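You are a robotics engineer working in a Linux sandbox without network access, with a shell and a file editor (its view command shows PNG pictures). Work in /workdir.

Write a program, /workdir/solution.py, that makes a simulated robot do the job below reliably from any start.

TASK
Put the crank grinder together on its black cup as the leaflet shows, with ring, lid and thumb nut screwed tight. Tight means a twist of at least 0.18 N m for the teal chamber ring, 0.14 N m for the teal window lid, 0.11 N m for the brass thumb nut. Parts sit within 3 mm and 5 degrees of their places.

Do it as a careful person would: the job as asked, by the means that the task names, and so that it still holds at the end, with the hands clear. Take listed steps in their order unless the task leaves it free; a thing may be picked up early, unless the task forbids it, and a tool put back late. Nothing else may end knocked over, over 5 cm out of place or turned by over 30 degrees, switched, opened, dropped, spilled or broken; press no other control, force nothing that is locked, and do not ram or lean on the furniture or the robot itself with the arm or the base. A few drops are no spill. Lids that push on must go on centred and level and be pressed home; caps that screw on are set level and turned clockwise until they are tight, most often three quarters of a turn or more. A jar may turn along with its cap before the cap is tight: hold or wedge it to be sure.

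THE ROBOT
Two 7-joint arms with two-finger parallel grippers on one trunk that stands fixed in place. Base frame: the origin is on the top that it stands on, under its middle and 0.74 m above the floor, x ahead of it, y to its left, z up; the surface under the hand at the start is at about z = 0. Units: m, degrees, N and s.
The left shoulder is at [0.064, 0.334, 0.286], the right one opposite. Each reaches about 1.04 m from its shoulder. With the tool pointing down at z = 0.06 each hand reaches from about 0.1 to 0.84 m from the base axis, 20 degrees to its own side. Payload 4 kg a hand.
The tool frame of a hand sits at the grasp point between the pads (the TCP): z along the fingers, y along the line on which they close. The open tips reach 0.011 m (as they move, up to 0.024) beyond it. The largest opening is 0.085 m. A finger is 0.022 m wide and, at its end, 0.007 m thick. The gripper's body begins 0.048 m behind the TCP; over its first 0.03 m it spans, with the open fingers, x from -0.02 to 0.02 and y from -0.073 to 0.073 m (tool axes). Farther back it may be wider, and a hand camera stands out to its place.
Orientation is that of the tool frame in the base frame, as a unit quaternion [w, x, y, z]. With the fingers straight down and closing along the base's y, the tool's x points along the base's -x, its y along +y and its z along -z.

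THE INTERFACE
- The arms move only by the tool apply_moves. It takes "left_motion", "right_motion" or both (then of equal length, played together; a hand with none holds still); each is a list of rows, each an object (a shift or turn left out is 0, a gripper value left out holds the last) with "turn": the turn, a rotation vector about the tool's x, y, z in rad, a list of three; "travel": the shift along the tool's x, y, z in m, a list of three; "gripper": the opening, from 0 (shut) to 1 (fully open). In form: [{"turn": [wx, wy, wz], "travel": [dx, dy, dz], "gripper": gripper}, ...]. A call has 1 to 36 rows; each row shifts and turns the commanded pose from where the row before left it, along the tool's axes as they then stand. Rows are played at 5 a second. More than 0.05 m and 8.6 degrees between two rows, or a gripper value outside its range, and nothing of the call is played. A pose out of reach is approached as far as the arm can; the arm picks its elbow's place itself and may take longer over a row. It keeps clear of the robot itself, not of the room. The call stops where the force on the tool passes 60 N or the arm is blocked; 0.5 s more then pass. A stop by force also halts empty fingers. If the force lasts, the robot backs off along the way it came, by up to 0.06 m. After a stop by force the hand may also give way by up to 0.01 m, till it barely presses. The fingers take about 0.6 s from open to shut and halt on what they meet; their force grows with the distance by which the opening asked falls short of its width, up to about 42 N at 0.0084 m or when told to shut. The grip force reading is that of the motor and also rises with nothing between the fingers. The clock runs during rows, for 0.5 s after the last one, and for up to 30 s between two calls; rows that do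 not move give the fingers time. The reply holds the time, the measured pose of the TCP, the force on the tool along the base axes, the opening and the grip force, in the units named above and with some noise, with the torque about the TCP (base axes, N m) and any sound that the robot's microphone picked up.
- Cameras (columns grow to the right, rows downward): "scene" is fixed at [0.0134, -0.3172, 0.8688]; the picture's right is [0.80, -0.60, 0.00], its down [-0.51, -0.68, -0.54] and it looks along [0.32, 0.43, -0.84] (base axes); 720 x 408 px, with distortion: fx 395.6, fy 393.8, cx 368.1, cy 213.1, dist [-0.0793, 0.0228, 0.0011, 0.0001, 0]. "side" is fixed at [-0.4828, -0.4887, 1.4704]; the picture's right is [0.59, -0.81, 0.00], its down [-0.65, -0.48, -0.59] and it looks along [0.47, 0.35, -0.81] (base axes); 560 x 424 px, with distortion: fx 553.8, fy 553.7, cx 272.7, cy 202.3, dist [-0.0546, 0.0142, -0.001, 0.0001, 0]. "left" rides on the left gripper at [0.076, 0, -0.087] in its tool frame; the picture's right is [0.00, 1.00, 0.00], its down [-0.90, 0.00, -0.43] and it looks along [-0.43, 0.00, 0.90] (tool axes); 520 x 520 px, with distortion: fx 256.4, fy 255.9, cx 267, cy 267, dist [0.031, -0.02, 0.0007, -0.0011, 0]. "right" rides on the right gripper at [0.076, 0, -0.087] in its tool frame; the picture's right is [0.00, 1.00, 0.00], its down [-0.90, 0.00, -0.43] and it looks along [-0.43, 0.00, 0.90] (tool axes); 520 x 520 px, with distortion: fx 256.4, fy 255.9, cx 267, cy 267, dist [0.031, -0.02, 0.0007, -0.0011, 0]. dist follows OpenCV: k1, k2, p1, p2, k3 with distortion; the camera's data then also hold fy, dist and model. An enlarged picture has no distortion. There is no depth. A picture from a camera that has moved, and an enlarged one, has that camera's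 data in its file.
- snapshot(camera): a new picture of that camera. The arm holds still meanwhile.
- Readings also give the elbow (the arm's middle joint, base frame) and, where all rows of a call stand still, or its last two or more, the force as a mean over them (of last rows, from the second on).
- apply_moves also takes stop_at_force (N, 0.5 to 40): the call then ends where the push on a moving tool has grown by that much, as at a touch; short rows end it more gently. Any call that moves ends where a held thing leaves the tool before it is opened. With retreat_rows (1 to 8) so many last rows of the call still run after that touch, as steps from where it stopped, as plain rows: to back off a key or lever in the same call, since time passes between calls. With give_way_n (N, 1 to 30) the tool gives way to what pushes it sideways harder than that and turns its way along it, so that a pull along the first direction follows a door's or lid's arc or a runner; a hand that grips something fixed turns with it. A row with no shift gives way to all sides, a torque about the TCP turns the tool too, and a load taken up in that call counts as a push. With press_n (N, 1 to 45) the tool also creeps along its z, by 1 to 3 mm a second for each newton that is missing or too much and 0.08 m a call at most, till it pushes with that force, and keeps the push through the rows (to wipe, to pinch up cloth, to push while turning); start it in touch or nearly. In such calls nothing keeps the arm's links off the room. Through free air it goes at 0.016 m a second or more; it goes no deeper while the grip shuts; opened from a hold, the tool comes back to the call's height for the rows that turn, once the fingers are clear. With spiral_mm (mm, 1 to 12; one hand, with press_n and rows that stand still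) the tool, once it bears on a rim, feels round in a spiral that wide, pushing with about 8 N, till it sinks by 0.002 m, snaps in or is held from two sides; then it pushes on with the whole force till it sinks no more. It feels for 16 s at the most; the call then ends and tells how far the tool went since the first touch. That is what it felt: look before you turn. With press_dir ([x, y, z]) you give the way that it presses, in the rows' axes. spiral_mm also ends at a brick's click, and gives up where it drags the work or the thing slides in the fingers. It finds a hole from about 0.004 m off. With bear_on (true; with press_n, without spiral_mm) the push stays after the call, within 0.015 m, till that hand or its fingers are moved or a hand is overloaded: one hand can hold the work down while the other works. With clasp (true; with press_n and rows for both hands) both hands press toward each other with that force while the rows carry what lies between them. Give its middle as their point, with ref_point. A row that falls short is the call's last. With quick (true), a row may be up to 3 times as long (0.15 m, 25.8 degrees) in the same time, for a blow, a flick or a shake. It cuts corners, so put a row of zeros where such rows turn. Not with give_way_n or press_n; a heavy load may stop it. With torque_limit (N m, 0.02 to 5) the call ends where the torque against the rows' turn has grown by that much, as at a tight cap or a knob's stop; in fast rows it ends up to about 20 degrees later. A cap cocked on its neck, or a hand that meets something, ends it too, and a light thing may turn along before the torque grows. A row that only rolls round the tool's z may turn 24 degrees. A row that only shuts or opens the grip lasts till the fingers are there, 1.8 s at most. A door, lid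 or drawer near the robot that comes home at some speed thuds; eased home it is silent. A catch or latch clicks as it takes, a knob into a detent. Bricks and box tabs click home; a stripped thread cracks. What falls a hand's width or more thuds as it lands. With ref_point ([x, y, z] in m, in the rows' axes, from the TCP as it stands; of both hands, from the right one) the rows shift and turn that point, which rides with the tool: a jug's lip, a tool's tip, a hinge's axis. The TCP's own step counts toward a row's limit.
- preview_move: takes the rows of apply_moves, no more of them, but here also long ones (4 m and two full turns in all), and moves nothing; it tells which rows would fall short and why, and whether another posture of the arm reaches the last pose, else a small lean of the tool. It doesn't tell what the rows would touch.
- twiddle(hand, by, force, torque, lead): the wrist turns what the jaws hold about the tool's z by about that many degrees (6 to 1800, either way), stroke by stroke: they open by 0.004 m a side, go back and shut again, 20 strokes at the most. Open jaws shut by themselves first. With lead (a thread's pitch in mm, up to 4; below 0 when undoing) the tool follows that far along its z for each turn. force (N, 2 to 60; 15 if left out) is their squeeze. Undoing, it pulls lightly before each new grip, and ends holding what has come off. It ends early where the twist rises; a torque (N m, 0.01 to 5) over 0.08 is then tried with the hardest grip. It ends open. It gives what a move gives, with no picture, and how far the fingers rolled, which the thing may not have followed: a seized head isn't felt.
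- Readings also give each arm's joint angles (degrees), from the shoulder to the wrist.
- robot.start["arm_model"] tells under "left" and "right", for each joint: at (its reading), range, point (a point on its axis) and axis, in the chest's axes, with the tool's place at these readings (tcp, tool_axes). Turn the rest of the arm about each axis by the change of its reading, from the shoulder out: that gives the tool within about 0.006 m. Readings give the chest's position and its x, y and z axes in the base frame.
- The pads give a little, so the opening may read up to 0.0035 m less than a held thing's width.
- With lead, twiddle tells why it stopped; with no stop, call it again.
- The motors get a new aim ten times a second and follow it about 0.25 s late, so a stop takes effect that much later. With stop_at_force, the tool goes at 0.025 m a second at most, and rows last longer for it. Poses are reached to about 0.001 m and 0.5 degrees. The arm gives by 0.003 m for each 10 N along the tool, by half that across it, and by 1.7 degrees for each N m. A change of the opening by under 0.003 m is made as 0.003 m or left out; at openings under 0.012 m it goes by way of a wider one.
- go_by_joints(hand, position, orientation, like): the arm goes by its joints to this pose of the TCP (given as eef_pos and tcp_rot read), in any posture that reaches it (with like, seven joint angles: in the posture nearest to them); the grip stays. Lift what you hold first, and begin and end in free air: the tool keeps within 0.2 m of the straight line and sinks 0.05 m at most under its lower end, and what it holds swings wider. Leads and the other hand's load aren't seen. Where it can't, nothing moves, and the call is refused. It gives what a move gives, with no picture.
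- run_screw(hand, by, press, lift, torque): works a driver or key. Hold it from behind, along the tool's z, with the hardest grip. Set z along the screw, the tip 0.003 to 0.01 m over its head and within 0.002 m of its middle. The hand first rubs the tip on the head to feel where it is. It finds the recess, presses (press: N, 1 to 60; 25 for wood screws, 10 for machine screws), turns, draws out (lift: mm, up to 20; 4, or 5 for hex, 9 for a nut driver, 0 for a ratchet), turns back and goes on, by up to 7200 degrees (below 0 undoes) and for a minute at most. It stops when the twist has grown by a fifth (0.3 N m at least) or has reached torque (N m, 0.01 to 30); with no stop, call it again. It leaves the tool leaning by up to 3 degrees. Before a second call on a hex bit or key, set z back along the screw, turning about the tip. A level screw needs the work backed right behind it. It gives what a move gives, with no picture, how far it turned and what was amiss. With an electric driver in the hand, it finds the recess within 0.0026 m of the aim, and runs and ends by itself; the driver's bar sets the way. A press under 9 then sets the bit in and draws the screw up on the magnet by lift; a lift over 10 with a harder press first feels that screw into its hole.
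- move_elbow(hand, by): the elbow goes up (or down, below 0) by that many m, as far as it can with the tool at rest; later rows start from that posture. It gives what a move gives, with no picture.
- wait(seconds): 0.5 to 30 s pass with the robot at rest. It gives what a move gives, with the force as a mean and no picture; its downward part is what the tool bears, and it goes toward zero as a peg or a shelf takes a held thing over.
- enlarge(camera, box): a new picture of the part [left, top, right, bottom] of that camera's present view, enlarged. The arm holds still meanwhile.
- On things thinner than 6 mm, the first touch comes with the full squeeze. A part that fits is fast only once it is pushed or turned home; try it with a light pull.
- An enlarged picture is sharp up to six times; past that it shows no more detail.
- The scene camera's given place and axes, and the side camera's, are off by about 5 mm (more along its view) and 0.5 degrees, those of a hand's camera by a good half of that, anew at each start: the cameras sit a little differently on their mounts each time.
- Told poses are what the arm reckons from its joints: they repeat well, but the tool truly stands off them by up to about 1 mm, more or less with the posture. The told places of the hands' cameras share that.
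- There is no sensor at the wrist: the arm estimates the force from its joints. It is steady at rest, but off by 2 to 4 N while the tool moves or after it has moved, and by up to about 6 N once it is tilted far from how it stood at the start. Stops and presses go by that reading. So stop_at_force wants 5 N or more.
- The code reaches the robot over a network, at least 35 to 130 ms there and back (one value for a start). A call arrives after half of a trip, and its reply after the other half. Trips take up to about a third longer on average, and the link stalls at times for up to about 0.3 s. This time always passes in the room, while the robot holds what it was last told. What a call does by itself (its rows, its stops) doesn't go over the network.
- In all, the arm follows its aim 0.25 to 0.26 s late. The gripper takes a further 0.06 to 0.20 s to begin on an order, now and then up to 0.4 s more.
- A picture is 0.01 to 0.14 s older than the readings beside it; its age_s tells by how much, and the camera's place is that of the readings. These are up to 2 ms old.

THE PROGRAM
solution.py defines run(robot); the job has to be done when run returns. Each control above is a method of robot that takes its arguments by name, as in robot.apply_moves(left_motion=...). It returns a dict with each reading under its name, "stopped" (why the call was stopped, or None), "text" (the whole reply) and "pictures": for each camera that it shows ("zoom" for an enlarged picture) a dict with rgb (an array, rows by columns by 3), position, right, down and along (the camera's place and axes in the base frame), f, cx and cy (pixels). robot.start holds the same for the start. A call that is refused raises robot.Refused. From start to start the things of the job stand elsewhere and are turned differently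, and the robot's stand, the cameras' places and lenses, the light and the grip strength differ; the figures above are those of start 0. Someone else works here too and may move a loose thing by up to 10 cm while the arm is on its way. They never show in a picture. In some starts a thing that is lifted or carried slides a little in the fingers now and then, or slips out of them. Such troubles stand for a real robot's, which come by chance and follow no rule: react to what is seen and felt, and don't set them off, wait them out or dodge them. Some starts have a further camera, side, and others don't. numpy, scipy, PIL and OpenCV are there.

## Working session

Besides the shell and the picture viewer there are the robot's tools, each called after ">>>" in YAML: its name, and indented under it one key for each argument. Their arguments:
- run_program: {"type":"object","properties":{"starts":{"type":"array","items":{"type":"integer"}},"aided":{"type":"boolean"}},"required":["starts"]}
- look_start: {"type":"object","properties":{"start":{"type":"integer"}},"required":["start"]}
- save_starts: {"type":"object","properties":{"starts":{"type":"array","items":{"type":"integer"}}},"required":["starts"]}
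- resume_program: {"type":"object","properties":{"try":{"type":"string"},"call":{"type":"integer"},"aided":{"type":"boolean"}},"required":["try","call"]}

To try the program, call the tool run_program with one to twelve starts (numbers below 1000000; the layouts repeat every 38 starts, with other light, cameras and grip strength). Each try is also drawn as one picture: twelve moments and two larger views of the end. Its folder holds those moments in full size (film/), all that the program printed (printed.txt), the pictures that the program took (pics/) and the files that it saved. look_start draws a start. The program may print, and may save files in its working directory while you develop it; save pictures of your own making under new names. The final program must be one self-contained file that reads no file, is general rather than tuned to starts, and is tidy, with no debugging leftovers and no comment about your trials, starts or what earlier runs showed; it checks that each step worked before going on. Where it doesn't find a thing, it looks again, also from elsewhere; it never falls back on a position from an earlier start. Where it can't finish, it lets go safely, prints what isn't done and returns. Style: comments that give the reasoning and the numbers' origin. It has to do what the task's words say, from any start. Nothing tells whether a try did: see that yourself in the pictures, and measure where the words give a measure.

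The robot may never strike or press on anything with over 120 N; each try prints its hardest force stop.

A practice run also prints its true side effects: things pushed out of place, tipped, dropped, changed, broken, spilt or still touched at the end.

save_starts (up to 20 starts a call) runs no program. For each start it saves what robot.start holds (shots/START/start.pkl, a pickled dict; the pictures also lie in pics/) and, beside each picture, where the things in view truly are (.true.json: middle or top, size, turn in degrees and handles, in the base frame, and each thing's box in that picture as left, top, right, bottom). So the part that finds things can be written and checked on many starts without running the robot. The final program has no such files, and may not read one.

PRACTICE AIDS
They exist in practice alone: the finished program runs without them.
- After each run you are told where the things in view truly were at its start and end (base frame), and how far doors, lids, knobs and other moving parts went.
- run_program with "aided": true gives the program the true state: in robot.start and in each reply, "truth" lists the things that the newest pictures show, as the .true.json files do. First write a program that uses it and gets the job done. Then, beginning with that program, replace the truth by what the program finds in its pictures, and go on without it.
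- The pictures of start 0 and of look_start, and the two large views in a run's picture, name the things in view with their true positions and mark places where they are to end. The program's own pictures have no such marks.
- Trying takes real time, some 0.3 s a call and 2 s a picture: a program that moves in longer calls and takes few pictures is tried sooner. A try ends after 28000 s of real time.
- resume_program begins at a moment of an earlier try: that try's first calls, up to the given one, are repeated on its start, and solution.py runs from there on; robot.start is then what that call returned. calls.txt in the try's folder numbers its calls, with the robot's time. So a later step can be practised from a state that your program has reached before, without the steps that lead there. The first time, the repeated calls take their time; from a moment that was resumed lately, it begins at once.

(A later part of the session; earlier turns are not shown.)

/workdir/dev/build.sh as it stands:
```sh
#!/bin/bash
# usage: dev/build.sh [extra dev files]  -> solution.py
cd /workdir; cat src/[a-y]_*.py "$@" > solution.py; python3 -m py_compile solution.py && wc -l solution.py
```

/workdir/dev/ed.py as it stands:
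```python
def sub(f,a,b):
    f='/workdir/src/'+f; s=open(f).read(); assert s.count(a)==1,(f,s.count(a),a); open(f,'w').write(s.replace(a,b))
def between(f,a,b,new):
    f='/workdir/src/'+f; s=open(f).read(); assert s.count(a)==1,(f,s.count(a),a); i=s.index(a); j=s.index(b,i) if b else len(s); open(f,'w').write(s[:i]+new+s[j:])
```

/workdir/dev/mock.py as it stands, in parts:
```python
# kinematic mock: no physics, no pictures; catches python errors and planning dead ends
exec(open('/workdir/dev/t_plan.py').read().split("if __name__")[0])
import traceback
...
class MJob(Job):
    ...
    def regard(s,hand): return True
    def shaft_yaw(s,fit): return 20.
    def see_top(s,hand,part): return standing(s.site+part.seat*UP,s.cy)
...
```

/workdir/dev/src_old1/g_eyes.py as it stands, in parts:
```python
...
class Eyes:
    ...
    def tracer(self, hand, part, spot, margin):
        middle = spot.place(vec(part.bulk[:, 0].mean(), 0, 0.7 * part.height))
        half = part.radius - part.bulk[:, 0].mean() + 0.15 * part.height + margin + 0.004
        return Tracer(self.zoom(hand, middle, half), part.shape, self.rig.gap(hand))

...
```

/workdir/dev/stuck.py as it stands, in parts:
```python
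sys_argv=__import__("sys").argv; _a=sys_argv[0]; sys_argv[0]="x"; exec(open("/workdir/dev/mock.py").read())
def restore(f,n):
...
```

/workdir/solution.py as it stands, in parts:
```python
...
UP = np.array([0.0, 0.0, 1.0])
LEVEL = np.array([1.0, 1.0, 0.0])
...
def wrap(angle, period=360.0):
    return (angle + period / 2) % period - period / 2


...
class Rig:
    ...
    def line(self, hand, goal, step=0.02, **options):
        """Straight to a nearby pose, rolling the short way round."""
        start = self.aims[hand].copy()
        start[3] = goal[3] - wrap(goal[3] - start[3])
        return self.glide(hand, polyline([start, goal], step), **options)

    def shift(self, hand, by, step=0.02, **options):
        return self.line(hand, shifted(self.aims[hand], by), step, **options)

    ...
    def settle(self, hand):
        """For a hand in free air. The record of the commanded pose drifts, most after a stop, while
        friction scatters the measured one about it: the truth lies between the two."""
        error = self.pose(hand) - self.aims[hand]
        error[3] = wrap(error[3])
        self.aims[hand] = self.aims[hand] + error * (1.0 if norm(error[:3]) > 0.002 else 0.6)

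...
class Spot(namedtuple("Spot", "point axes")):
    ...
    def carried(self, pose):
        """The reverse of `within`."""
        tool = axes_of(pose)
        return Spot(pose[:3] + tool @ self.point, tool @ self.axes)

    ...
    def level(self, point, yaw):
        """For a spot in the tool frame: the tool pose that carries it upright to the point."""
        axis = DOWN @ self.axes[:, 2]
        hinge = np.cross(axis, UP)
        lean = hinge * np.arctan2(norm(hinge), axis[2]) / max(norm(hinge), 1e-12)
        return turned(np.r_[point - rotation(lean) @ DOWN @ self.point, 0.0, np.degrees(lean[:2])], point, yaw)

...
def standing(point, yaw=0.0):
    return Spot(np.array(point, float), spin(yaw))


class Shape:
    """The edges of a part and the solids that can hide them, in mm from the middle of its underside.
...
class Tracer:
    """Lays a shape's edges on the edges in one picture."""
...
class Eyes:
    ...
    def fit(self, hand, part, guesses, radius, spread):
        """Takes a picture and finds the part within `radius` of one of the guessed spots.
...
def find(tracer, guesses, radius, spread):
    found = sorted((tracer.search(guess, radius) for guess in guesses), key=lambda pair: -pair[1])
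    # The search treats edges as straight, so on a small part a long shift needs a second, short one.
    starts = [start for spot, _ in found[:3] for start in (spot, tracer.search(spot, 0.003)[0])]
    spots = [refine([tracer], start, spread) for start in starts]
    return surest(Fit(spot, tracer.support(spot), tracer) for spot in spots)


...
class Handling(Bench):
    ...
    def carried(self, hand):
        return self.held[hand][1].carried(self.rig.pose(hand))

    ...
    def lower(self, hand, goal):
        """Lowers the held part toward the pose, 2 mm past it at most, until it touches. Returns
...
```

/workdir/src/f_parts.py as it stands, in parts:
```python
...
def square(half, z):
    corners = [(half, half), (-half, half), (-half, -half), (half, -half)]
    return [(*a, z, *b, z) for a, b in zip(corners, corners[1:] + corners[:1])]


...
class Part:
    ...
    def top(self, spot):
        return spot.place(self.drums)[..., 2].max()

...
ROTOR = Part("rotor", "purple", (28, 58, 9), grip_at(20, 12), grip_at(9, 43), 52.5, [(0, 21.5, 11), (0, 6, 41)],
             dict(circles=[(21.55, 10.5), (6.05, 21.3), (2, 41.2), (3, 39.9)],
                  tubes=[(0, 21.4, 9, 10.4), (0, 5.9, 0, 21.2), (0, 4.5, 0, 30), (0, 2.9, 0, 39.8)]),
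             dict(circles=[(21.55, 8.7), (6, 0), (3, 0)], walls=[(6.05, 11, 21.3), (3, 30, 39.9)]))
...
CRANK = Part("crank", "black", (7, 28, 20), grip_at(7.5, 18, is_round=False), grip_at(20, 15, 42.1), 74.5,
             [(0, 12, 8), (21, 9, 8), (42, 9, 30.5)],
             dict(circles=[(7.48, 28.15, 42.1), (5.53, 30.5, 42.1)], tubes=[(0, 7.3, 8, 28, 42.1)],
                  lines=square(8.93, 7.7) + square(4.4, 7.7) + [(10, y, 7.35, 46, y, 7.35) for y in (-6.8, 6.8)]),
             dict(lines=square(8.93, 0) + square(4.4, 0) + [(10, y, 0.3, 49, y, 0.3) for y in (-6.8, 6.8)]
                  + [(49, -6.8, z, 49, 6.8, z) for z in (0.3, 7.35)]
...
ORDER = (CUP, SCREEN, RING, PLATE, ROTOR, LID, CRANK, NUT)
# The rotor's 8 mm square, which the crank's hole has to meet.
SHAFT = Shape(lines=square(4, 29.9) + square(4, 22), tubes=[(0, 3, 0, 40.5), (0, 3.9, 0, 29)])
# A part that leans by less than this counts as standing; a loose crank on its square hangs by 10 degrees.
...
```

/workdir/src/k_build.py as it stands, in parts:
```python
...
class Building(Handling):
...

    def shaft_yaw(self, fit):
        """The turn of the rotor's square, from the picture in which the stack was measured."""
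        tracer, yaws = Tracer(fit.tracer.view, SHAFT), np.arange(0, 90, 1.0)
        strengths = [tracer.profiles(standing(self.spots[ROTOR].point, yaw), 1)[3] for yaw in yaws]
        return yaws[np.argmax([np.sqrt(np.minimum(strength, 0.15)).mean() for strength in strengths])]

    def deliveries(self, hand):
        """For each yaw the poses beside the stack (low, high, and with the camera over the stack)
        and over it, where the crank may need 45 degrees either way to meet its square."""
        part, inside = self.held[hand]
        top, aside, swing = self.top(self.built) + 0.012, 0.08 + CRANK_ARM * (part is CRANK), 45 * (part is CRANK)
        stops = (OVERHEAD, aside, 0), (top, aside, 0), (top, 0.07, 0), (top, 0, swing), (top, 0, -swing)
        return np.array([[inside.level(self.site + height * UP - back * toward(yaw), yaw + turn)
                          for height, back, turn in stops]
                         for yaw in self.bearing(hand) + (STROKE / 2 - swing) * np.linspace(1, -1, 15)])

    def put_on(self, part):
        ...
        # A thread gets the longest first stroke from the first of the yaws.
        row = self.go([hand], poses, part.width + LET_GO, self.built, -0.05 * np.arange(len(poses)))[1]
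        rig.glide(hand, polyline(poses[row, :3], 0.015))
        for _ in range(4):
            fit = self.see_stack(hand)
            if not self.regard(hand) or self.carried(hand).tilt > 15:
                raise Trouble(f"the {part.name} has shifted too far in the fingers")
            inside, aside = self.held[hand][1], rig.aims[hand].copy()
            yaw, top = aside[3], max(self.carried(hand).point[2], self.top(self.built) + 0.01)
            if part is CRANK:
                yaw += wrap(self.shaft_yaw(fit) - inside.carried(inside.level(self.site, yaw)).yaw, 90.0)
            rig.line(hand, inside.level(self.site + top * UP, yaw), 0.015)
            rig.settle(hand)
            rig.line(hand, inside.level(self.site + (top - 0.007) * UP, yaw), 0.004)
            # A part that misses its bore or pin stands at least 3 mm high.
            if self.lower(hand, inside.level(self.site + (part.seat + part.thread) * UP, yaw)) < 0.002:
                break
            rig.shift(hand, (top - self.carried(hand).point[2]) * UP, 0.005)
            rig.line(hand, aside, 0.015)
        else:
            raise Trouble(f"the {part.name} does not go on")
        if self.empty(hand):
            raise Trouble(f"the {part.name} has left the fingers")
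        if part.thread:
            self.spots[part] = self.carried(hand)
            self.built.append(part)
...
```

View /tmp/m.png

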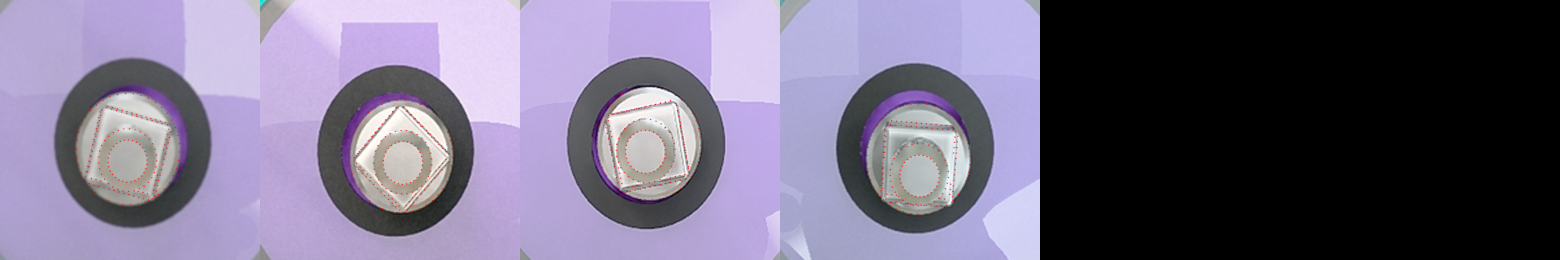

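```bash
cd /workdir && python3 - <<'E'
import sys; sys.path.insert(0,'/workdir/dev')
from ed import *
between('k_build.py','    def shaft_yaw(self, fit):','    def deliveries','''    def see_shaft(self, fit):
        """The place and turn of the rotor's square, from the picture in which the stack was measured.
        The shaft has 0.6 mm of play in the lid's hole, which is more than the crank has on the shaft."""
        guesses = [standing(self.spots[ROTOR].point, yaw) for yaw in np.arange(0, 90, 3.0)]
        return find(Tracer(fit.tracer.view, SHAFT), guesses, 0.0015, (0.001, 0.001, 0, 0, 0, 0.05)).spot

''')
between('k_build.py','            yaw, top = aside[3], max(','            rig.shift(hand, (top - self.carried','''            axis, yaw, top = self.site, aside[3], max(self.carried(hand).point[2], self.top(self.built) + 0.01)
            if part is CRANK:
                shaft = self.see_shaft(fit)
                axis = shaft.point * LEVEL
                yaw += wrap(shaft.yaw - inside.carried(inside.level(axis, yaw)).yaw, 90.0)
            rig.line(hand, inside.level(axis + top * UP, yaw), 0.015)
            rig.settle(hand)
            rig.line(hand, inside.level(axis + (top - 0.007) * UP, yaw), 0.004)
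            # A part that misses its bore or pin stands at least 3 mm high.
            if self.lower(hand, inside.level(axis + (part.seat + part.thread) * UP, yaw)) < 0.002:
                break
''')
sub('f_parts.py','''# The rotor's 8 mm square, which the crank's hole has to meet.
SHAFT = Shape(lines=square(4, 29.9) + square(4, 22), tubes=[(0, 3, 0, 40.5), (0, 3.9, 0, 29)])''','''# What stands out of the lid: the rotor's collar, its 8 mm square for the crank's hole, and its threaded tip.
SHAFT = Shape(circles=[(6.05, 21.3), (2, 41.2), (3, 39.9)], lines=square(4, 29.9) + square(4, 22),
              tubes=[(0, 2.9, 0, 39.8), (0, 3.9, 0, 29)])''')
s=open('dev/mock.py').read().replace("def shaft_yaw(s,fit): return 20.","def see_shaft(s,fit): return standing(s.site,20.)"); open('dev/mock.py','w').write(s)
E
python3 dev/mock.py 3 | tail -1; dev/build.sh; awk 'length>120' solution.py; cp solution.py dev/sol_043.py
```

```text
3ok 2125 solution.py
```

>>> run_program:
  starts: [185,186,187,188,189,194,220,190,192,203,206,211]

```text
start 185: the program ran to its end; ended at 1112 s after 642 calls; force stops 0; side effects: none; picture: runs/043_start185/film.png
truly, at the start (base frame, m): black catch cup middle [0.321, 0.027, 0.011], turned -29.0 degrees; gold sifting screen middle [0.227, 0.139, 0.006], turned 67.0 degrees; red toothed plate middle [0.331, -0.113, 0.008], turned -178.0 degrees; purple rotor middle [0.229, -0.074, 0.021], turned -11.0 degrees; grinder crank middle [0.207, -0.264, 0.015], turned -35.0 degrees; teal chamber ring middle [0.445, -0.061, 0.017], turned 118.0 degrees; teal window lid middle [0.333, 0.189, 0.011], turned -48.0 degrees; brass thumb nut middle [0.198, 0.001, 0.006], turned -6.0 degrees; leaflet middle [0.608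, 0.049, 0.133], turned -89.0 degrees; stock carton middle [0.3, -0.47, 0.045], turned -87.0 degrees
truly, at the end (base frame, m): black catch cup middle [0.364, 0.048, 0.011], turned 90.0 degrees; gold sifting screen middle [0.364, 0.049, 0.023], turned -42.0 degrees; red toothed plate middle [0.364, 0.048, 0.053], turned -82.0 degrees; purple rotor middle [0.364, 0.048, 0.073], turned 45.0 degrees; grinder crank middle [0.349, 0.034, 0.089], turned -138.0 degrees; teal chamber ring middle [0.364, 0.048, 0.033], turned -10.0 degrees; teal window lid middle [0.364, 0.048, 0.056], turned 141.0 degrees; brass thumb nut middle [0.364, 0.048, 0.088], turned 23.0 degrees; stock carton middle [0.3, -0.47, 0.045], turned -87.0 degrees; stock carton middle [0.3, 0.53, 0.045], turned -93.0 degrees
The ring is tight: the turning wrist read 0.77 N m.
The lid is tight: the turning wrist read 0.68 N m.
The nut is tight: the crank's knob bore 0.24 N m.
The grinder is assembled and its three threads are tight.

start 186: the program ran to its end; ended at 1536 s after 894 calls; force stops 0; side effects: none; picture: runs/043_start186/film.png
truly, at the start (base frame, m): black catch cup middle [0.109, 0.209, 0.011], turned 176.0 degrees; gold sifting screen middle [0.245, 0.139, 0.006], turned 150.0 degrees; red toothed plate middle [0.325, -0.173, 0.008], turned 125.0 degrees; purple rotor middle [0.276, -0.02, 0.021], turned -28.0 degrees; grinder crank middle [0.193, -0.28, 0.015], turned -102.0 degrees; teal chamber ring middle [0.114, -0.179, 0.017], turned 53.0 degrees; teal window lid middle [0.268, 0.265, 0.011], turned 120.0 degrees; brass thumb nut middle [0.274, -0.08, 0.006], turned 54.0 degrees; leaflet middle [0.543, -0.038, 0.133], turned -93.0 degrees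; stock carton middle [0.25, 0.48, 0.045], turned -93.0 degrees
truly, at the end (base frame, m): black catch cup middle [0.363, -0.068, 0.011], turned 141.0 degrees; gold sifting screen middle [0.364, -0.068, 0.023], turned -84.0 degrees; red toothed plate middle [0.363, -0.068, 0.053], turned -128.0 degrees; purple rotor middle [0.363, -0.069, 0.073], turned 39.0 degrees; grinder crank middle [0.349, -0.054, 0.089], turned 133.0 degrees; teal chamber ring middle [0.363, -0.068, 0.033], turned 124.0 degrees; teal window lid middle [0.363, -0.068, 0.056], turned 132.0 degrees; brass thumb nut middle [0.363, -0.069, 0.088], turned 93.0 degrees; stock carton middle [0.25, 0.48, 0.045], turned -93.0 degrees; stock carton middle [0.25, -0.52, 0.045], turned -87.0 degrees
Calibrating on the ring failed: this is not the ring.
The ring is tight: the turning wrist read 0.73 N m.
At the rotor: the part has slipped out of the fingers.
At the lid: the part has slipped out of the fingers.
At the lid: the part has slipped out of the fingers.
The lid is tight: the turning wrist read 0.59 N m.
At the crank: the part has slipped out of the fingers.
At the nut: the part has slipped out of the fingers.
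The nut is tight: the crank's knob bore 0.23 N m.
The grinder is assembled and its three threads are tight.

start 187: the program ran to its end; ended at 1192 s after 693 calls; force stops 0; side effects: none; picture: runs/043_start187/film.png
truly, at the start (base frame, m): black catch cup middle [0.39, 0.254, 0.011], turned -179.0 degrees; gold sifting screen middle [0.173, 0.357, 0.006], turned -161.0 degrees; red toothed plate middle [0.359, -0.14, 0.008], turned -74.0 degrees; purple rotor middle [0.348, 0.148, 0.021], turned 149.0 degrees; grinder crank middle [0.205, -0.208, 0.015], turned 66.0 degrees; teal chamber ring middle [0.269, 0.036, 0.017], turned 128.0 degrees; teal window lid middle [0.227, 0.134, 0.011], turned -171.0 degrees; brass thumb nut middle [0.271, -0.32, 0.006], turned -30.0 degrees; leaflet middle [0.592, 0.039, 0.133], turned -84.0 degrees; stock carton middle [0.3, 0.53, 0.045], turned -93.0 degrees
truly, at the end (base frame, m): black catch cup middle [0.394, 0.259, 0.011], turned 145.0 degrees; gold sifting screen middle [0.394, 0.259, 0.023], turned -109.0 degrees; red toothed plate middle [0.394, 0.259, 0.053], turned 80.0 degrees; purple rotor middle [0.395, 0.259, 0.073], turned 93.0 degrees; grinder crank middle [0.395, 0.239, 0.089], turned -90.0 degrees; teal chamber ring middle [0.394, 0.259, 0.033], turned 153.0 degrees; teal window lid middle [0.394, 0.259, 0.056], turned -62.0 degrees; brass thumb nut middle [0.395, 0.259, 0.088], turned 27.0 degrees; stock carton middle [0.3, -0.47, 0.045], turned -87.0 degrees; stock carton middle [0.3, 0.53, 0.045], turned -93.0 degrees
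The ring is tight: the turning wrist read 0.75 N m.
At the plate: the part has slipped out of the fingers.
The lid is tight: the turning wrist read 0.68 N m.
The nut is tight: the crank's knob bore 0.24 N m.
The grinder is assembled and its three threads are tight.

start 188: the program ran to its end; ended at 1006 s after 606 calls; force stops 0; side effects: none; picture: runs/043_start188/film.png
truly, at the start (base frame, m): black catch cup middle [0.425, -0.011, 0.011], turned -19.0 degrees; gold sifting screen middle [0.533, 0.194, 0.006], turned 168.0 degrees; red toothed plate middle [0.174, 0.016, 0.008], turned 70.0 degrees; purple rotor middle [0.356, 0.208, 0.021], turned -2.0 degrees; grinder crank middle [0.187, -0.198, 0.015], turned 9.0 degrees; teal chamber ring middle [0.351, -0.183, 0.017], turned -68.0 degrees; teal window lid middle [0.449, 0.281, 0.011], turned -133.0 degrees; brass thumb nut middle [0.528, -0.113, 0.006], turned 124.0 degrees; leaflet middle [0.701, 0.173, 0.133], turned -89.0 degrees; stock carton middle [0.4, -0.37, 0.045], turned -87.0 degrees; stock carton middle [0.4, 0.63, 0.045], turned -93.0 degrees
truly, at the end (base frame, m): black catch cup middle [0.42, -0.024, 0.011], turned -125.0 degrees; gold sifting screen middle [0.42, -0.024, 0.023], turned 159.0 degrees; red toothed plate middle [0.42, -0.024, 0.053], turned 122.0 degrees; purple rotor middle [0.42, -0.024, 0.073], turned -73.0 degrees; grinder crank middle [0.401, -0.03, 0.089], turned -164.0 degrees; teal chamber ring middle [0.42, -0.024, 0.033], turned -102.0 degrees; teal window lid middle [0.42, -0.024, 0.056], turned -91.0 degrees; brass thumb nut middle [0.42, -0.024, 0.088], turned 41.0 degrees; stock carton middle [0.4, -0.37, 0.045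], turned -87.0 degrees; stock carton middle [0.4, 0.63, 0.045], turned -93.0 degrees
The ring is tight: the turning wrist read 0.66 N m.
The lid is tight: the turning wrist read 0.79 N m.
The nut is tight: the crank's knob bore 0.23 N m.
The grinder is assembled and its three threads are tight.

start 189: the program ran to its end; ended at 1075 s after 654 calls; force stops 0; side effects: none; picture: runs/043_start189/film.png
truly, at the start (base frame, m): black catch cup middle [0.275, -0.178, 0.011], turned -32.0 degrees; gold sifting screen middle [0.21, 0.354, 0.006], turned -159.0 degrees; red toothed plate middle [0.342, -0.071, 0.008], turned -141.0 degrees; purple rotor middle [0.201, 0.277, 0.021], turned 87.0 degrees; grinder crank middle [0.186, -0.24, 0.015], turned -121.0 degrees; teal chamber ring middle [0.101, 0.103, 0.017], turned -165.0 degrees; teal window lid middle [0.275, 0.017, 0.011], turned 105.0 degrees; brass thumb nut middle [0.151, -0.143, 0.006], turned -137.0 degrees; leaflet middle [0.524, 0.136, 0.133], turned -87.0 degrees; stock carton middle [0.25, -0.42, 0.045], turned -87.0 degrees
truly, at the end (base frame, m): black catch cup middle [0.348, 0.143, 0.011], turned 12.0 degrees; gold sifting screen middle [0.348, 0.144, 0.023], turned -46.0 degrees; red toothed plate middle [0.348, 0.143, 0.053], turned -59.0 degrees; purple rotor middle [0.349, 0.143, 0.073], turned -95.0 degrees; grinder crank middle [0.348, 0.123, 0.089], turned -94.0 degrees; teal chamber ring middle [0.348, 0.143, 0.033], turned 105.0 degrees; teal window lid middle [0.348, 0.143, 0.056], turned 23.0 degrees; brass thumb nut middle [0.349, 0.143, 0.088], turned 173.0 degrees; stock carton middle [0.25, -0.42, 0.045], turned -87.0 degrees; stock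 carton middle [0.25, 0.58, 0.045], turned -93.0 degrees
Calibrating on the ring failed: this is not the ring.
The ring is tight: the turning wrist read 0.70 N m.
The lid is tight: the turning wrist read 0.76 N m.
The nut is tight: the crank's knob bore 0.24 N m.
The grinder is assembled and its three threads are tight.

start 194: the program ran to its end; ended at 1454 s after 865 calls; force stops 0; side effects: none; picture: runs/043_start194/film.png
truly, at the start (base frame, m): black catch cup middle [0.415, -0.105, 0.011], turned -65.0 degrees; gold sifting screen middle [0.531, 0.26, 0.006], turned -34.0 degrees; red toothed plate middle [0.439, -0.29, 0.008], turned -92.0 degrees; purple rotor middle [0.214, 0.134, 0.021], turned 147.0 degrees; grinder crank middle [0.42, 0.067, 0.015], turned 21.0 degrees; teal chamber ring middle [0.42, -0.008, 0.017], turned -93.0 degrees; teal window lid middle [0.436, 0.239, 0.011], turned -13.0 degrees; brass thumb nut middle [0.376, 0.166, 0.006], turned -44.0 degrees; leaflet middle [0.699, 0.03, 0.133], turned -90.0 degrees; stock carton middle [0.4, -0.47, 0.045], turned -87.0 degrees; stock carton middle [0.4, 0.53, 0.045], turned -93.0 degrees
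truly, at the end (base frame, m): black catch cup middle [0.312, -0.073, 0.011], turned 89.0 degrees; gold sifting screen middle [0.312, -0.073, 0.023], turned -162.0 degrees; red toothed plate middle [0.312, -0.073, 0.053], turned 41.0 degrees; purple rotor middle [0.311, -0.073, 0.073], turned 86.0 degrees; grinder crank middle [0.312, -0.053, 0.089], turned 86.0 degrees; teal chamber ring middle [0.312, -0.073, 0.033], turned -155.0 degrees; teal window lid middle [0.312, -0.073, 0.056], turned 103.0 degrees; brass thumb nut middle [0.311, -0.073, 0.088], turned 49.0 degrees; stock carton middle [0.4, -0.47, 0.045], turned -87.0 degrees; stock carton middle [0.4, 0.53, 0.045], turned -93.0 degrees
Calibrating on the lid failed: this is not the lid.
Calibrating on the lid failed: this is not the lid.
At the screen: the part has slipped out of the fingers.
At the ring: the part has slipped out of the fingers.
At the ring: the part has slipped out of the fingers.
At the ring: the part has slipped out of the fingers.
At the ring: the part has slipped out of the fingers.
The ring is tight: the turning wrist read 0.67 N m.
The lid is tight: the turning wrist read 0.66 N m.
The nut is tight: the crank's knob bore 0.23 N m.
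The grinder is assembled and its three threads are tight.

start 220: the program ran to its end; ended at 1107 s after 657 calls; force stops 0; side effects: none; picture: runs/043_start220/film.png
truly, at the start (base frame, m): black catch cup middle [0.487, -0.022, 0.011], turned -35.0 degrees; gold sifting screen middle [0.309, 0.287, 0.006], turned 99.0 degrees; red toothed plate middle [0.38, -0.305, 0.008], turned -64.0 degrees; purple rotor middle [0.44, 0.178, 0.021], turned 104.0 degrees; grinder crank middle [0.253, 0.044, 0.015], turned -67.0 degrees; teal chamber ring middle [0.363, -0.19, 0.017], turned -98.0 degrees; teal window lid middle [0.468, 0.29, 0.011], turned 3.0 degrees; brass thumb nut middle [0.308, 0.041, 0.006], turned 7.0 degrees; leaflet middle [0.697, -0.044, 0.133], turned -89.0 degrees; stock carton middle [0.4, -0.47, 0.045], turned -87.0 degrees; stock carton middle [0.4, 0.53, 0.045], turned -93.0 degrees
truly, at the end (base frame, m): black catch cup middle [0.475, -0.018, 0.011], turned -79.0 degrees; gold sifting screen middle [0.476, -0.019, 0.023], turned -148.0 degrees; red toothed plate middle [0.475, -0.018, 0.053], turned -143.0 degrees; purple rotor middle [0.475, -0.018, 0.073], turned -3.0 degrees; grinder crank middle [0.475, 0.002, 0.089], turned 87.0 degrees; teal chamber ring middle [0.475, -0.018, 0.033], turned -47.0 degrees; teal window lid middle [0.475, -0.018, 0.056], turned -119.0 degrees; brass thumb nut middle [0.475, -0.018, 0.088], turned 145.0 degrees; stock carton middle [0.4, -0.47, 0.045], turned -87.0 degrees; stock carton middle [0.4, 0.53, 0.045], turned -93.0 degrees
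The ring is tight: the turning wrist read 0.51 N m.
The lid is tight: the turning wrist read 0.64 N m.
The nut is tight: the crank's knob bore 0.22 N m.
The grinder is assembled and its three threads are tight.

start 190: the program ran to its end; ended at 1187 s after 718 calls; force stops 0; side effects: none; picture: runs/043_start190/film.png
truly, at the start (base frame, m): black catch cup middle [0.354, 0.243, 0.011], turned -9.0 degrees; gold sifting screen middle [0.383, 0.421, 0.006], turned -52.0 degrees; red toothed plate middle [0.413, -0.121, 0.008], turned -172.0 degrees; purple rotor middle [0.274, 0.189, 0.021], turned 47.0 degrees; grinder crank middle [0.19, -0.154, 0.015], turned 22.0 degrees; teal chamber ring middle [0.238, -0.024, 0.017], turned 103.0 degrees; teal window lid middle [0.352, 0.076, 0.011], turned -58.0 degrees; brass thumb nut middle [0.242, 0.075, 0.006], turned -39.0 degrees; leaflet middle [0.596, 0.135, 0.133], turned -95.0 degrees; stock carton middle [0.3, -0.37, 0.045], turned -87.0 degrees; stock carton middle [0.3, 0.63, 0.045], turned -93.0 degrees
truly, at the end (base frame, m): black catch cup middle [0.348, 0.25, 0.011], turned -121.0 degrees; gold sifting screen middle [0.348, 0.249, 0.023], turned 99.0 degrees; red toothed plate middle [0.349, 0.25, 0.053], turned 73.0 degrees; purple rotor middle [0.349, 0.249, 0.073], turned -166.0 degrees; grinder crank middle [0.354, 0.229, 0.089], turned -78.0 degrees; teal chamber ring middle [0.348, 0.25, 0.033], turned -42.0 degrees; teal window lid middle [0.348, 0.25, 0.056], turned -154.0 degrees; brass thumb nut middle [0.349, 0.249, 0.088], turned 130.0 degrees; stock carton middle [0.3, -0.37, 0.045], turned -87.0 degrees; stock carton middle [0.3, 0.63, 0.045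], turned -93.0 degrees
Calibrating on the ring failed: this is not the ring.
The ring is tight: the turning wrist read 0.67 N m.
The lid is tight: the turning wrist read 0.70 N m.
The nut is tight: the crank's knob bore 0.22 N m.
The grinder is assembled and its three threads are tight.

start 192: the program ran to its end; ended at 1140 s after 646 calls; force stops 0; side effects: none; picture: runs/043_start192/film.png
truly, at the start (base frame, m): black catch cup middle [0.128, 0.06, 0.011], turned 165.0 degrees; gold sifting screen middle [0.026, 0.227, 0.006], turned 115.0 degrees; red toothed plate middle [0.318, -0.248, 0.008], turned -106.0 degrees; purple rotor middle [0.112, -0.055, 0.021], turned 72.0 degrees; grinder crank middle [0.323, -0.143, 0.015], turned 7.0 degrees; teal chamber ring middle [0.365, 0.118, 0.017], turned -145.0 degrees; teal window lid middle [0.235, 0.268, 0.011], turned 167.0 degrees; brass thumb nut middle [0.28, 0.182, 0.006], turned -23.0 degrees; leaflet middle [0.556, 0.042, 0.133], turned -93.0 degrees; stock carton middle [0.25, 0.48, 0.045], turned -93.0 degrees; stock carton middle [0.25, -0.52, 0.045], turned -87.0 degrees
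truly, at the end (base frame, m): black catch cup middle [0.353, 0.005, 0.011], turned 146.0 degrees; gold sifting screen middle [0.353, 0.006, 0.023], turned -38.0 degrees; red toothed plate middle [0.353, 0.005, 0.053], turned -106.0 degrees; purple rotor middle [0.354, 0.005, 0.073], turned -14.0 degrees; grinder crank middle [0.348, -0.015, 0.089], turned -107.0 degrees; teal chamber ring middle [0.353, 0.005, 0.033], turned -94.0 degrees; teal window lid middle [0.353, 0.005, 0.056], turned -95.0 degrees; brass thumb nut middle [0.354, 0.005, 0.088], turned -99.0 degrees; stock carton middle [0.25, 0.48, 0.045], turned -93.0 degrees; stock carton middle [0.25, -0.52, 0.045], turned -87.0 degrees
The ring is tight: the turning wrist read 0.77 N m.
The lid is tight: the turning wrist read 0.83 N m.
The nut is tight: the crank's knob bore 0.25 N m.
The grinder is assembled and its three threads are tight.

start 203: the program ran to its end; ended at 1189 s after 669 calls; force stops 0; side effects: none; picture: runs/043_start203/film.png
truly, at the start (base frame, m): black catch cup middle [0.165, 0.259, 0.011], turned -101.0 degrees; gold sifting screen middle [-0.097, 0.251, 0.006], turned -25.0 degrees; red toothed plate middle [0.186, -0.191, 0.008], turned 23.0 degrees; purple rotor middle [0.317, 0.124, 0.021], turned 19.0 degrees; grinder crank middle [0.201, 0.068, 0.015], turned 110.0 degrees; teal chamber ring middle [0.314, -0.006, 0.017], turned 20.0 degrees; teal window lid middle [0.056, 0.126, 0.011], turned 105.0 degrees; brass thumb nut middle [0.453, 0.061, 0.006], turned -107.0 degrees; leaflet middle [0.394, 0.331, 0.133], turned -45.0 degrees; stock carton middle [0.509, -0.226, 0.045], turned -42.0 degrees
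truly, at the end (base frame, m): black catch cup middle [0.418, -0.044, 0.011], turned 50.0 degrees; gold sifting screen middle [0.419, -0.044, 0.023], turned 59.0 degrees; red toothed plate middle [0.418, -0.044, 0.053], turned 140.0 degrees; purple rotor middle [0.418, -0.045, 0.073], turned 106.0 degrees; grinder crank middle [0.399, -0.05, 0.089], turned -166.0 degrees; teal chamber ring middle [0.418, -0.044, 0.033], turned -24.0 degrees; teal window lid middle [0.418, -0.044, 0.056], turned -161.0 degrees; brass thumb nut middle [0.418, -0.045, 0.088], turned -101.0 degrees; leaflet middle [0.394, 0.331, 0.133], turned -45.0 degrees
Calibrating on the lid failed: this is not the lid.
The ring is tight: the turning wrist read 0.63 N m.
The lid is tight: the turning wrist read 0.84 N m.
The nut is tight: the crank's knob bore 0.22 N m.
The grinder is assembled and its three threads are tight.

start 206: the program ran to its end; ended at 1150 s after 695 calls; force stops 0; side effects: none; picture: runs/043_start206/film.png
truly, at the start (base frame, m): black catch cup middle [0.354, 0.24, 0.011], turned -176.0 degrees; gold sifting screen middle [0.275, 0.298, 0.006], turned -9.0 degrees; red toothed plate middle [0.315, -0.051, 0.008], turned -13.0 degrees; purple rotor middle [0.409, 0.059, 0.021], turned 111.0 degrees; grinder crank middle [0.24, -0.271, 0.015], turned -175.0 degrees; teal chamber ring middle [0.189, 0.104, 0.017], turned 82.0 degrees; teal window lid middle [0.155, 0.307, 0.011], turned -174.0 degrees; brass thumb nut middle [0.105, -0.087, 0.006], turned -10.0 degrees; leaflet middle [0.59, 0.175, 0.133], turned -85.0 degrees; stock carton middle [0.3, -0.37, 0.045], turned -87.0 degrees; stock carton middle [0.3, 0.63, 0.045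], turned -93.0 degrees
truly, at the end (base frame, m): black catch cup middle [0.362, 0.242, 0.011], turned 159.0 degrees; gold sifting screen middle [0.362, 0.242, 0.023], turned 108.0 degrees; red toothed plate middle [0.363, 0.242, 0.053], turned -90.0 degrees; purple rotor middle [0.363, 0.242, 0.073], turned 12.0 degrees; grinder crank middle [0.366, 0.221, 0.089], turned -82.0 degrees; teal chamber ring middle [0.362, 0.242, 0.033], turned 25.0 degrees; teal window lid middle [0.362, 0.242, 0.056], turned 131.0 degrees; brass thumb nut middle [0.363, 0.242, 0.088], turned 7.0 degrees; stock carton middle [0.3, -0.37, 0.045], turned -87.0 degrees; stock carton middle [0.3, 0.63, 0.045], turned -93.0 degrees
Calibrating on the ring failed: this is not the ring.
Calibrating on the lid failed: this is not the lid.
Calibrating on the plate failed: this is not the plate.
Calibrating on the cup failed: this is not the cup.
Calibrating on the ring failed: no arm finds a clear way there.
Calibrating on the lid failed: no arm finds a clear way there.
At the cup: the right camera could not be calibrated.
The ring is tight: the turning wrist read 0.79 N m.
The lid is tight: the turning wrist read 0.76 N m.
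The nut is tight: the crank's knob bore 0.23 N m.
The grinder is assembled and its three threads are tight.

start 211: the program ran to its end; ended at 1222 s after 773 calls; force stops 0; side effects: none; picture: runs/043_start211/film.png
truly, at the start (base frame, m): black catch cup middle [0.324, 0.22, 0.011], turned 176.0 degrees; gold sifting screen middle [0.158, 0.341, 0.006], turned 119.0 degrees; red toothed plate middle [0.263, -0.122, 0.008], turned 145.0 degrees; purple rotor middle [0.208, 0.21, 0.021], turned -80.0 degrees; grinder crank middle [0.316, 0.014, 0.015], turned 62.0 degrees; teal chamber ring middle [0.376, -0.237, 0.017], turned -8.0 degrees; teal window lid middle [0.346, 0.113, 0.011], turned -104.0 degrees; brass thumb nut middle [0.253, 0.139, 0.006], turned 78.0 degrees; leaflet middle [0.529, -0.016, 0.133], turned -91.0 degrees; stock carton middle [0.25, 0.48, 0.045], turned -93.0 degrees
truly, at the end (base frame, m): black catch cup middle [0.335, 0.222, 0.011], turned 55.0 degrees; gold sifting screen middle [0.335, 0.222, 0.023], turned 101.0 degrees; red toothed plate middle [0.335, 0.222, 0.053], turned 1.0 degrees; purple rotor middle [0.334, 0.222, 0.073], turned 97.0 degrees; grinder crank middle [0.337, 0.201, 0.089], turned -85.0 degrees; teal chamber ring middle [0.335, 0.222, 0.033], turned -48.0 degrees; teal window lid middle [0.335, 0.222, 0.056], turned 137.0 degrees; brass thumb nut middle [0.334, 0.222, 0.088], turned 27.0 degrees; stock carton middle [0.25, 0.48, 0.045], turned -93.0 degrees; stock carton middle [0.25, -0.52, 0.045], turned -87.0 degrees
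Calibrating on the ring failed: this is not the ring.
Calibrating on the plate failed: this is not the plate.
Calibrating on the lid failed: this is not the lid.
The ring is tight: the turning wrist read 0.67 N m.
The lid is tight: the turning wrist read 0.62 N m.
The nut is tight: the crank's knob bore 0.20 N m.
The grinder is assembled and its three threads are tight.
```

```bash
cd /workdir && cmp solution.py dev/sol_043.py; python3 - <<'E'
import glob,cv2,numpy as np
F=sorted(glob.glob('/workdir/runs/043_start206/pics/*zoom*.png'))[:16]
ims=[]
for i,f in enumerate(F):
    im=cv2.resize(cv2.imread(f),(180,180),interpolation=cv2.INTER_AREA); cv2.putText(im,f.split('/')[-1][:3],(2,14),0,.5,(0,0,255),1); ims.append(im)
cv2.imwrite('/tmp/m.png',np.vstack([np.hstack(ims[i:i+8]) for i in range(0,len(ims),8)]))
E
```

```text
(no output)
```

View /tmp/m.png

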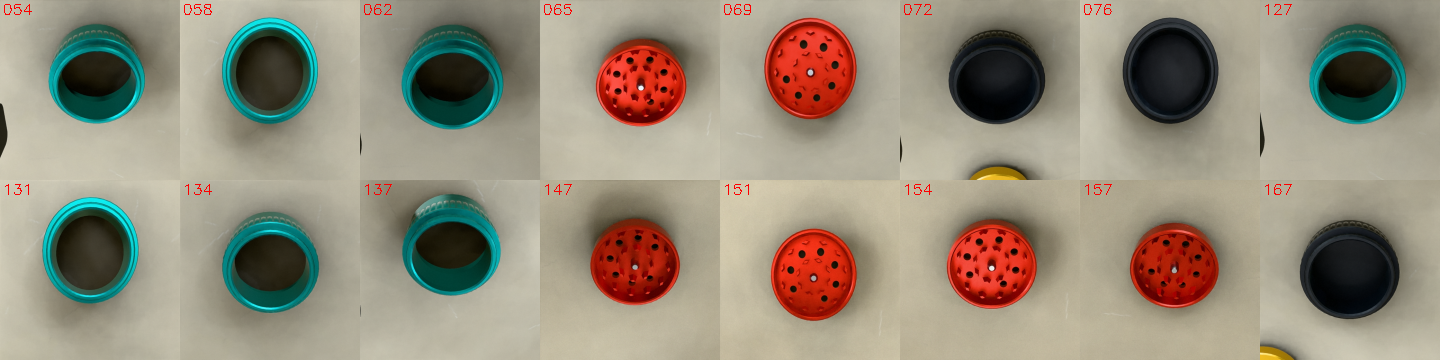

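```bash
cd /workdir && cmp solution.py dev/sol_043.py && echo same && wc -l solution.py && python -m py_compile solution.py && echo compiles && grep -nEi 'truth|open\(|pickle|imwrite|np\.load|np\.save|debug|start [0-9]|trial|earlier run|TODO' solution.py | head -20; sed -n 1,60p solution.py; ls runs | tail -14
```

```text
same
2125 solution.py
compiles
376:        friction scatters the measured one about it: the truth lies between the two."""
"""Assemble the crank grinder on its black cup, in the order of its leaflet.

The hand cameras survey the table by colour and measure each part from close by, by laying its
outline on an enlarged picture. One hand puts each part on and runs its thread down. Two hands
tighten it, since the light stack would turn along on the table, and the wrists' readings tell the
twist. Every step is checked; after a slip or a miss the part is found anew and the step repeated.

Units are m, degrees, N and s in the base frame, unless a comment says otherwise.
"""
from collections import namedtuple
from itertools import chain, product

import cv2
import numpy as np
from numpy.lib.stride_tricks import sliding_window_view
from scipy.spatial.transform import Rotation

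MM = 0.001
UP = np.array([0.0, 0.0, 1.0])
LEVEL = np.array([1.0, 1.0, 0.0])
HANDS = ("left", "right")
SIDE = {"left": 1.0, "right": -1.0}
OTHER = {"left": "right", "right": "left"}


class Trouble(Exception):
    """A step did not work out; the caller may look again and repeat it."""


# ---------------------------------------------------------------- geometry

def vec(*values):
    return np.array(values, float)


def norm(v):
    return np.linalg.norm(v, axis=-1)


def wrap(angle, period=360.0):
    return (angle + period / 2) % period - period / 2


def heading(v):
    return np.degrees(np.arctan2(v[..., 1], v[..., 0]))


def toward(yaw):
    """Level unit vector(s) with the given heading in degrees."""
    a = np.radians(yaw)
    return np.stack([np.cos(a), np.sin(a), np.zeros_like(a)], -1)


def rotation(rotvec):
    """Matrices for an array of rotation vectors (rad)."""
    rotvec = np.array(rotvec, float)
    return Rotation.from_rotvec(rotvec.reshape(-1, 3)).as_matrix().reshape(rotvec.shape + (3,))


def rotvec(matrix):
042_start183
042_start184
043_start185
043_start186
043_start187
043_start188
043_start189
043_start190
043_start192
043_start194
043_start203
043_start206
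043_start211
043_start220
```

```bash
cd /workdir && for d in runs/043_start*; do echo "== $d"; cut -c1-150 $d/printed.txt | tail -22; done | head -220
```

```text
== runs/043_start185
The ring is tight: the turning wrist read 0.77 N m.
The lid is tight: the turning wrist read 0.68 N m.
The nut is tight: the crank's knob bore 0.24 N m.
The grinder is assembled and its three threads are tight.
== runs/043_start186
Calibrating on the ring failed: this is not the ring.
The ring is tight: the turning wrist read 0.73 N m.
At the rotor: the part has slipped out of the fingers.
At the lid: the part has slipped out of the fingers.
At the lid: the part has slipped out of the fingers.
The lid is tight: the turning wrist read 0.59 N m.
At the crank: the part has slipped out of the fingers.
At the nut: the part has slipped out of the fingers.
The nut is tight: the crank's knob bore 0.23 N m.
The grinder is assembled and its three threads are tight.
== runs/043_start187
The ring is tight: the turning wrist read 0.75 N m.
At the plate: the part has slipped out of the fingers.
The lid is tight: the turning wrist read 0.68 N m.
The nut is tight: the crank's knob bore 0.24 N m.
The grinder is assembled and its three threads are tight.
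== runs/043_start188
The ring is tight: the turning wrist read 0.66 N m.
The lid is tight: the turning wrist read 0.79 N m.
The nut is tight: the crank's knob bore 0.23 N m.
The grinder is assembled and its three threads are tight.
== runs/043_start189
Calibrating on the ring failed: this is not the ring.
The ring is tight: the turning wrist read 0.70 N m.
The lid is tight: the turning wrist read 0.76 N m.
The nut is tight: the crank's knob bore 0.24 N m.
The grinder is assembled and its three threads are tight.
== runs/043_start190
Calibrating on the ring failed: this is not the ring.
The ring is tight: the turning wrist read 0.67 N m.
The lid is tight: the turning wrist read 0.70 N m.
The nut is tight: the crank's knob bore 0.22 N m.
The grinder is assembled and its three threads are tight.
== runs/043_start192
The ring is tight: the turning wrist read 0.77 N m.
The lid is tight: the turning wrist read 0.83 N m.
The nut is tight: the crank's knob bore 0.25 N m.
The grinder is assembled and its three threads are tight.
== runs/043_start194
Calibrating on the lid failed: this is not the lid.
Calibrating on the lid failed: this is not the lid.
At the screen: the part has slipped out of the fingers.
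At the ring: the part has slipped out of the fingers.
At the ring: the part has slipped out of the fingers.
At the ring: the part has slipped out of the fingers.
At the ring: the part has slipped out of the fingers.
The ring is tight: the turning wrist read 0.67 N m.
The lid is tight: the turning wrist read 0.66 N m.
The nut is tight: the crank's knob bore 0.23 N m.
The grinder is assembled and its three threads are tight.
== runs/043_start203
Calibrating on the lid failed: this is not the lid.
The ring is tight: the turning wrist read 0.63 N m.
The lid is tight: the turning wrist read 0.84 N m.
The nut is tight: the crank's knob bore 0.22 N m.
The grinder is assembled and its three threads are tight.
== runs/043_start206
Calibrating on the ring failed: this is not the ring.
Calibrating on the lid failed: this is not the lid.
Calibrating on the plate failed: this is not the plate.
Calibrating on the cup failed: this is not the cup.
Calibrating on the ring failed: no arm finds a clear way there.
Calibrating on the lid failed: no arm finds a clear way there.
At the cup: the right camera could not be calibrated.
The ring is tight: the turning wrist read 0.79 N m.
The lid is tight: the turning wrist read 0.76 N m.
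The nut is tight: the crank's knob bore 0.23 N m.
The grinder is assembled and its three threads are tight.
== runs/043_start211
Calibrating on the ring failed: this is not the ring.
Calibrating on the plate failed: this is not the plate.
Calibrating on the lid failed: this is not the lid.
The ring is tight: the turning wrist read 0.67 N m.
The lid is tight: the turning wrist read 0.62 N m.
The nut is tight: the crank's knob bore 0.20 N m.
The grinder is assembled and its three threads are tight.
== runs/043_start220
The ring is tight: the turning wrist read 0.51 N m.
The lid is tight: the turning wrist read 0.64 N m.
The nut is tight: the crank's knob bore 0.22 N m.
The grinder is assembled and its three threads are tight.
```

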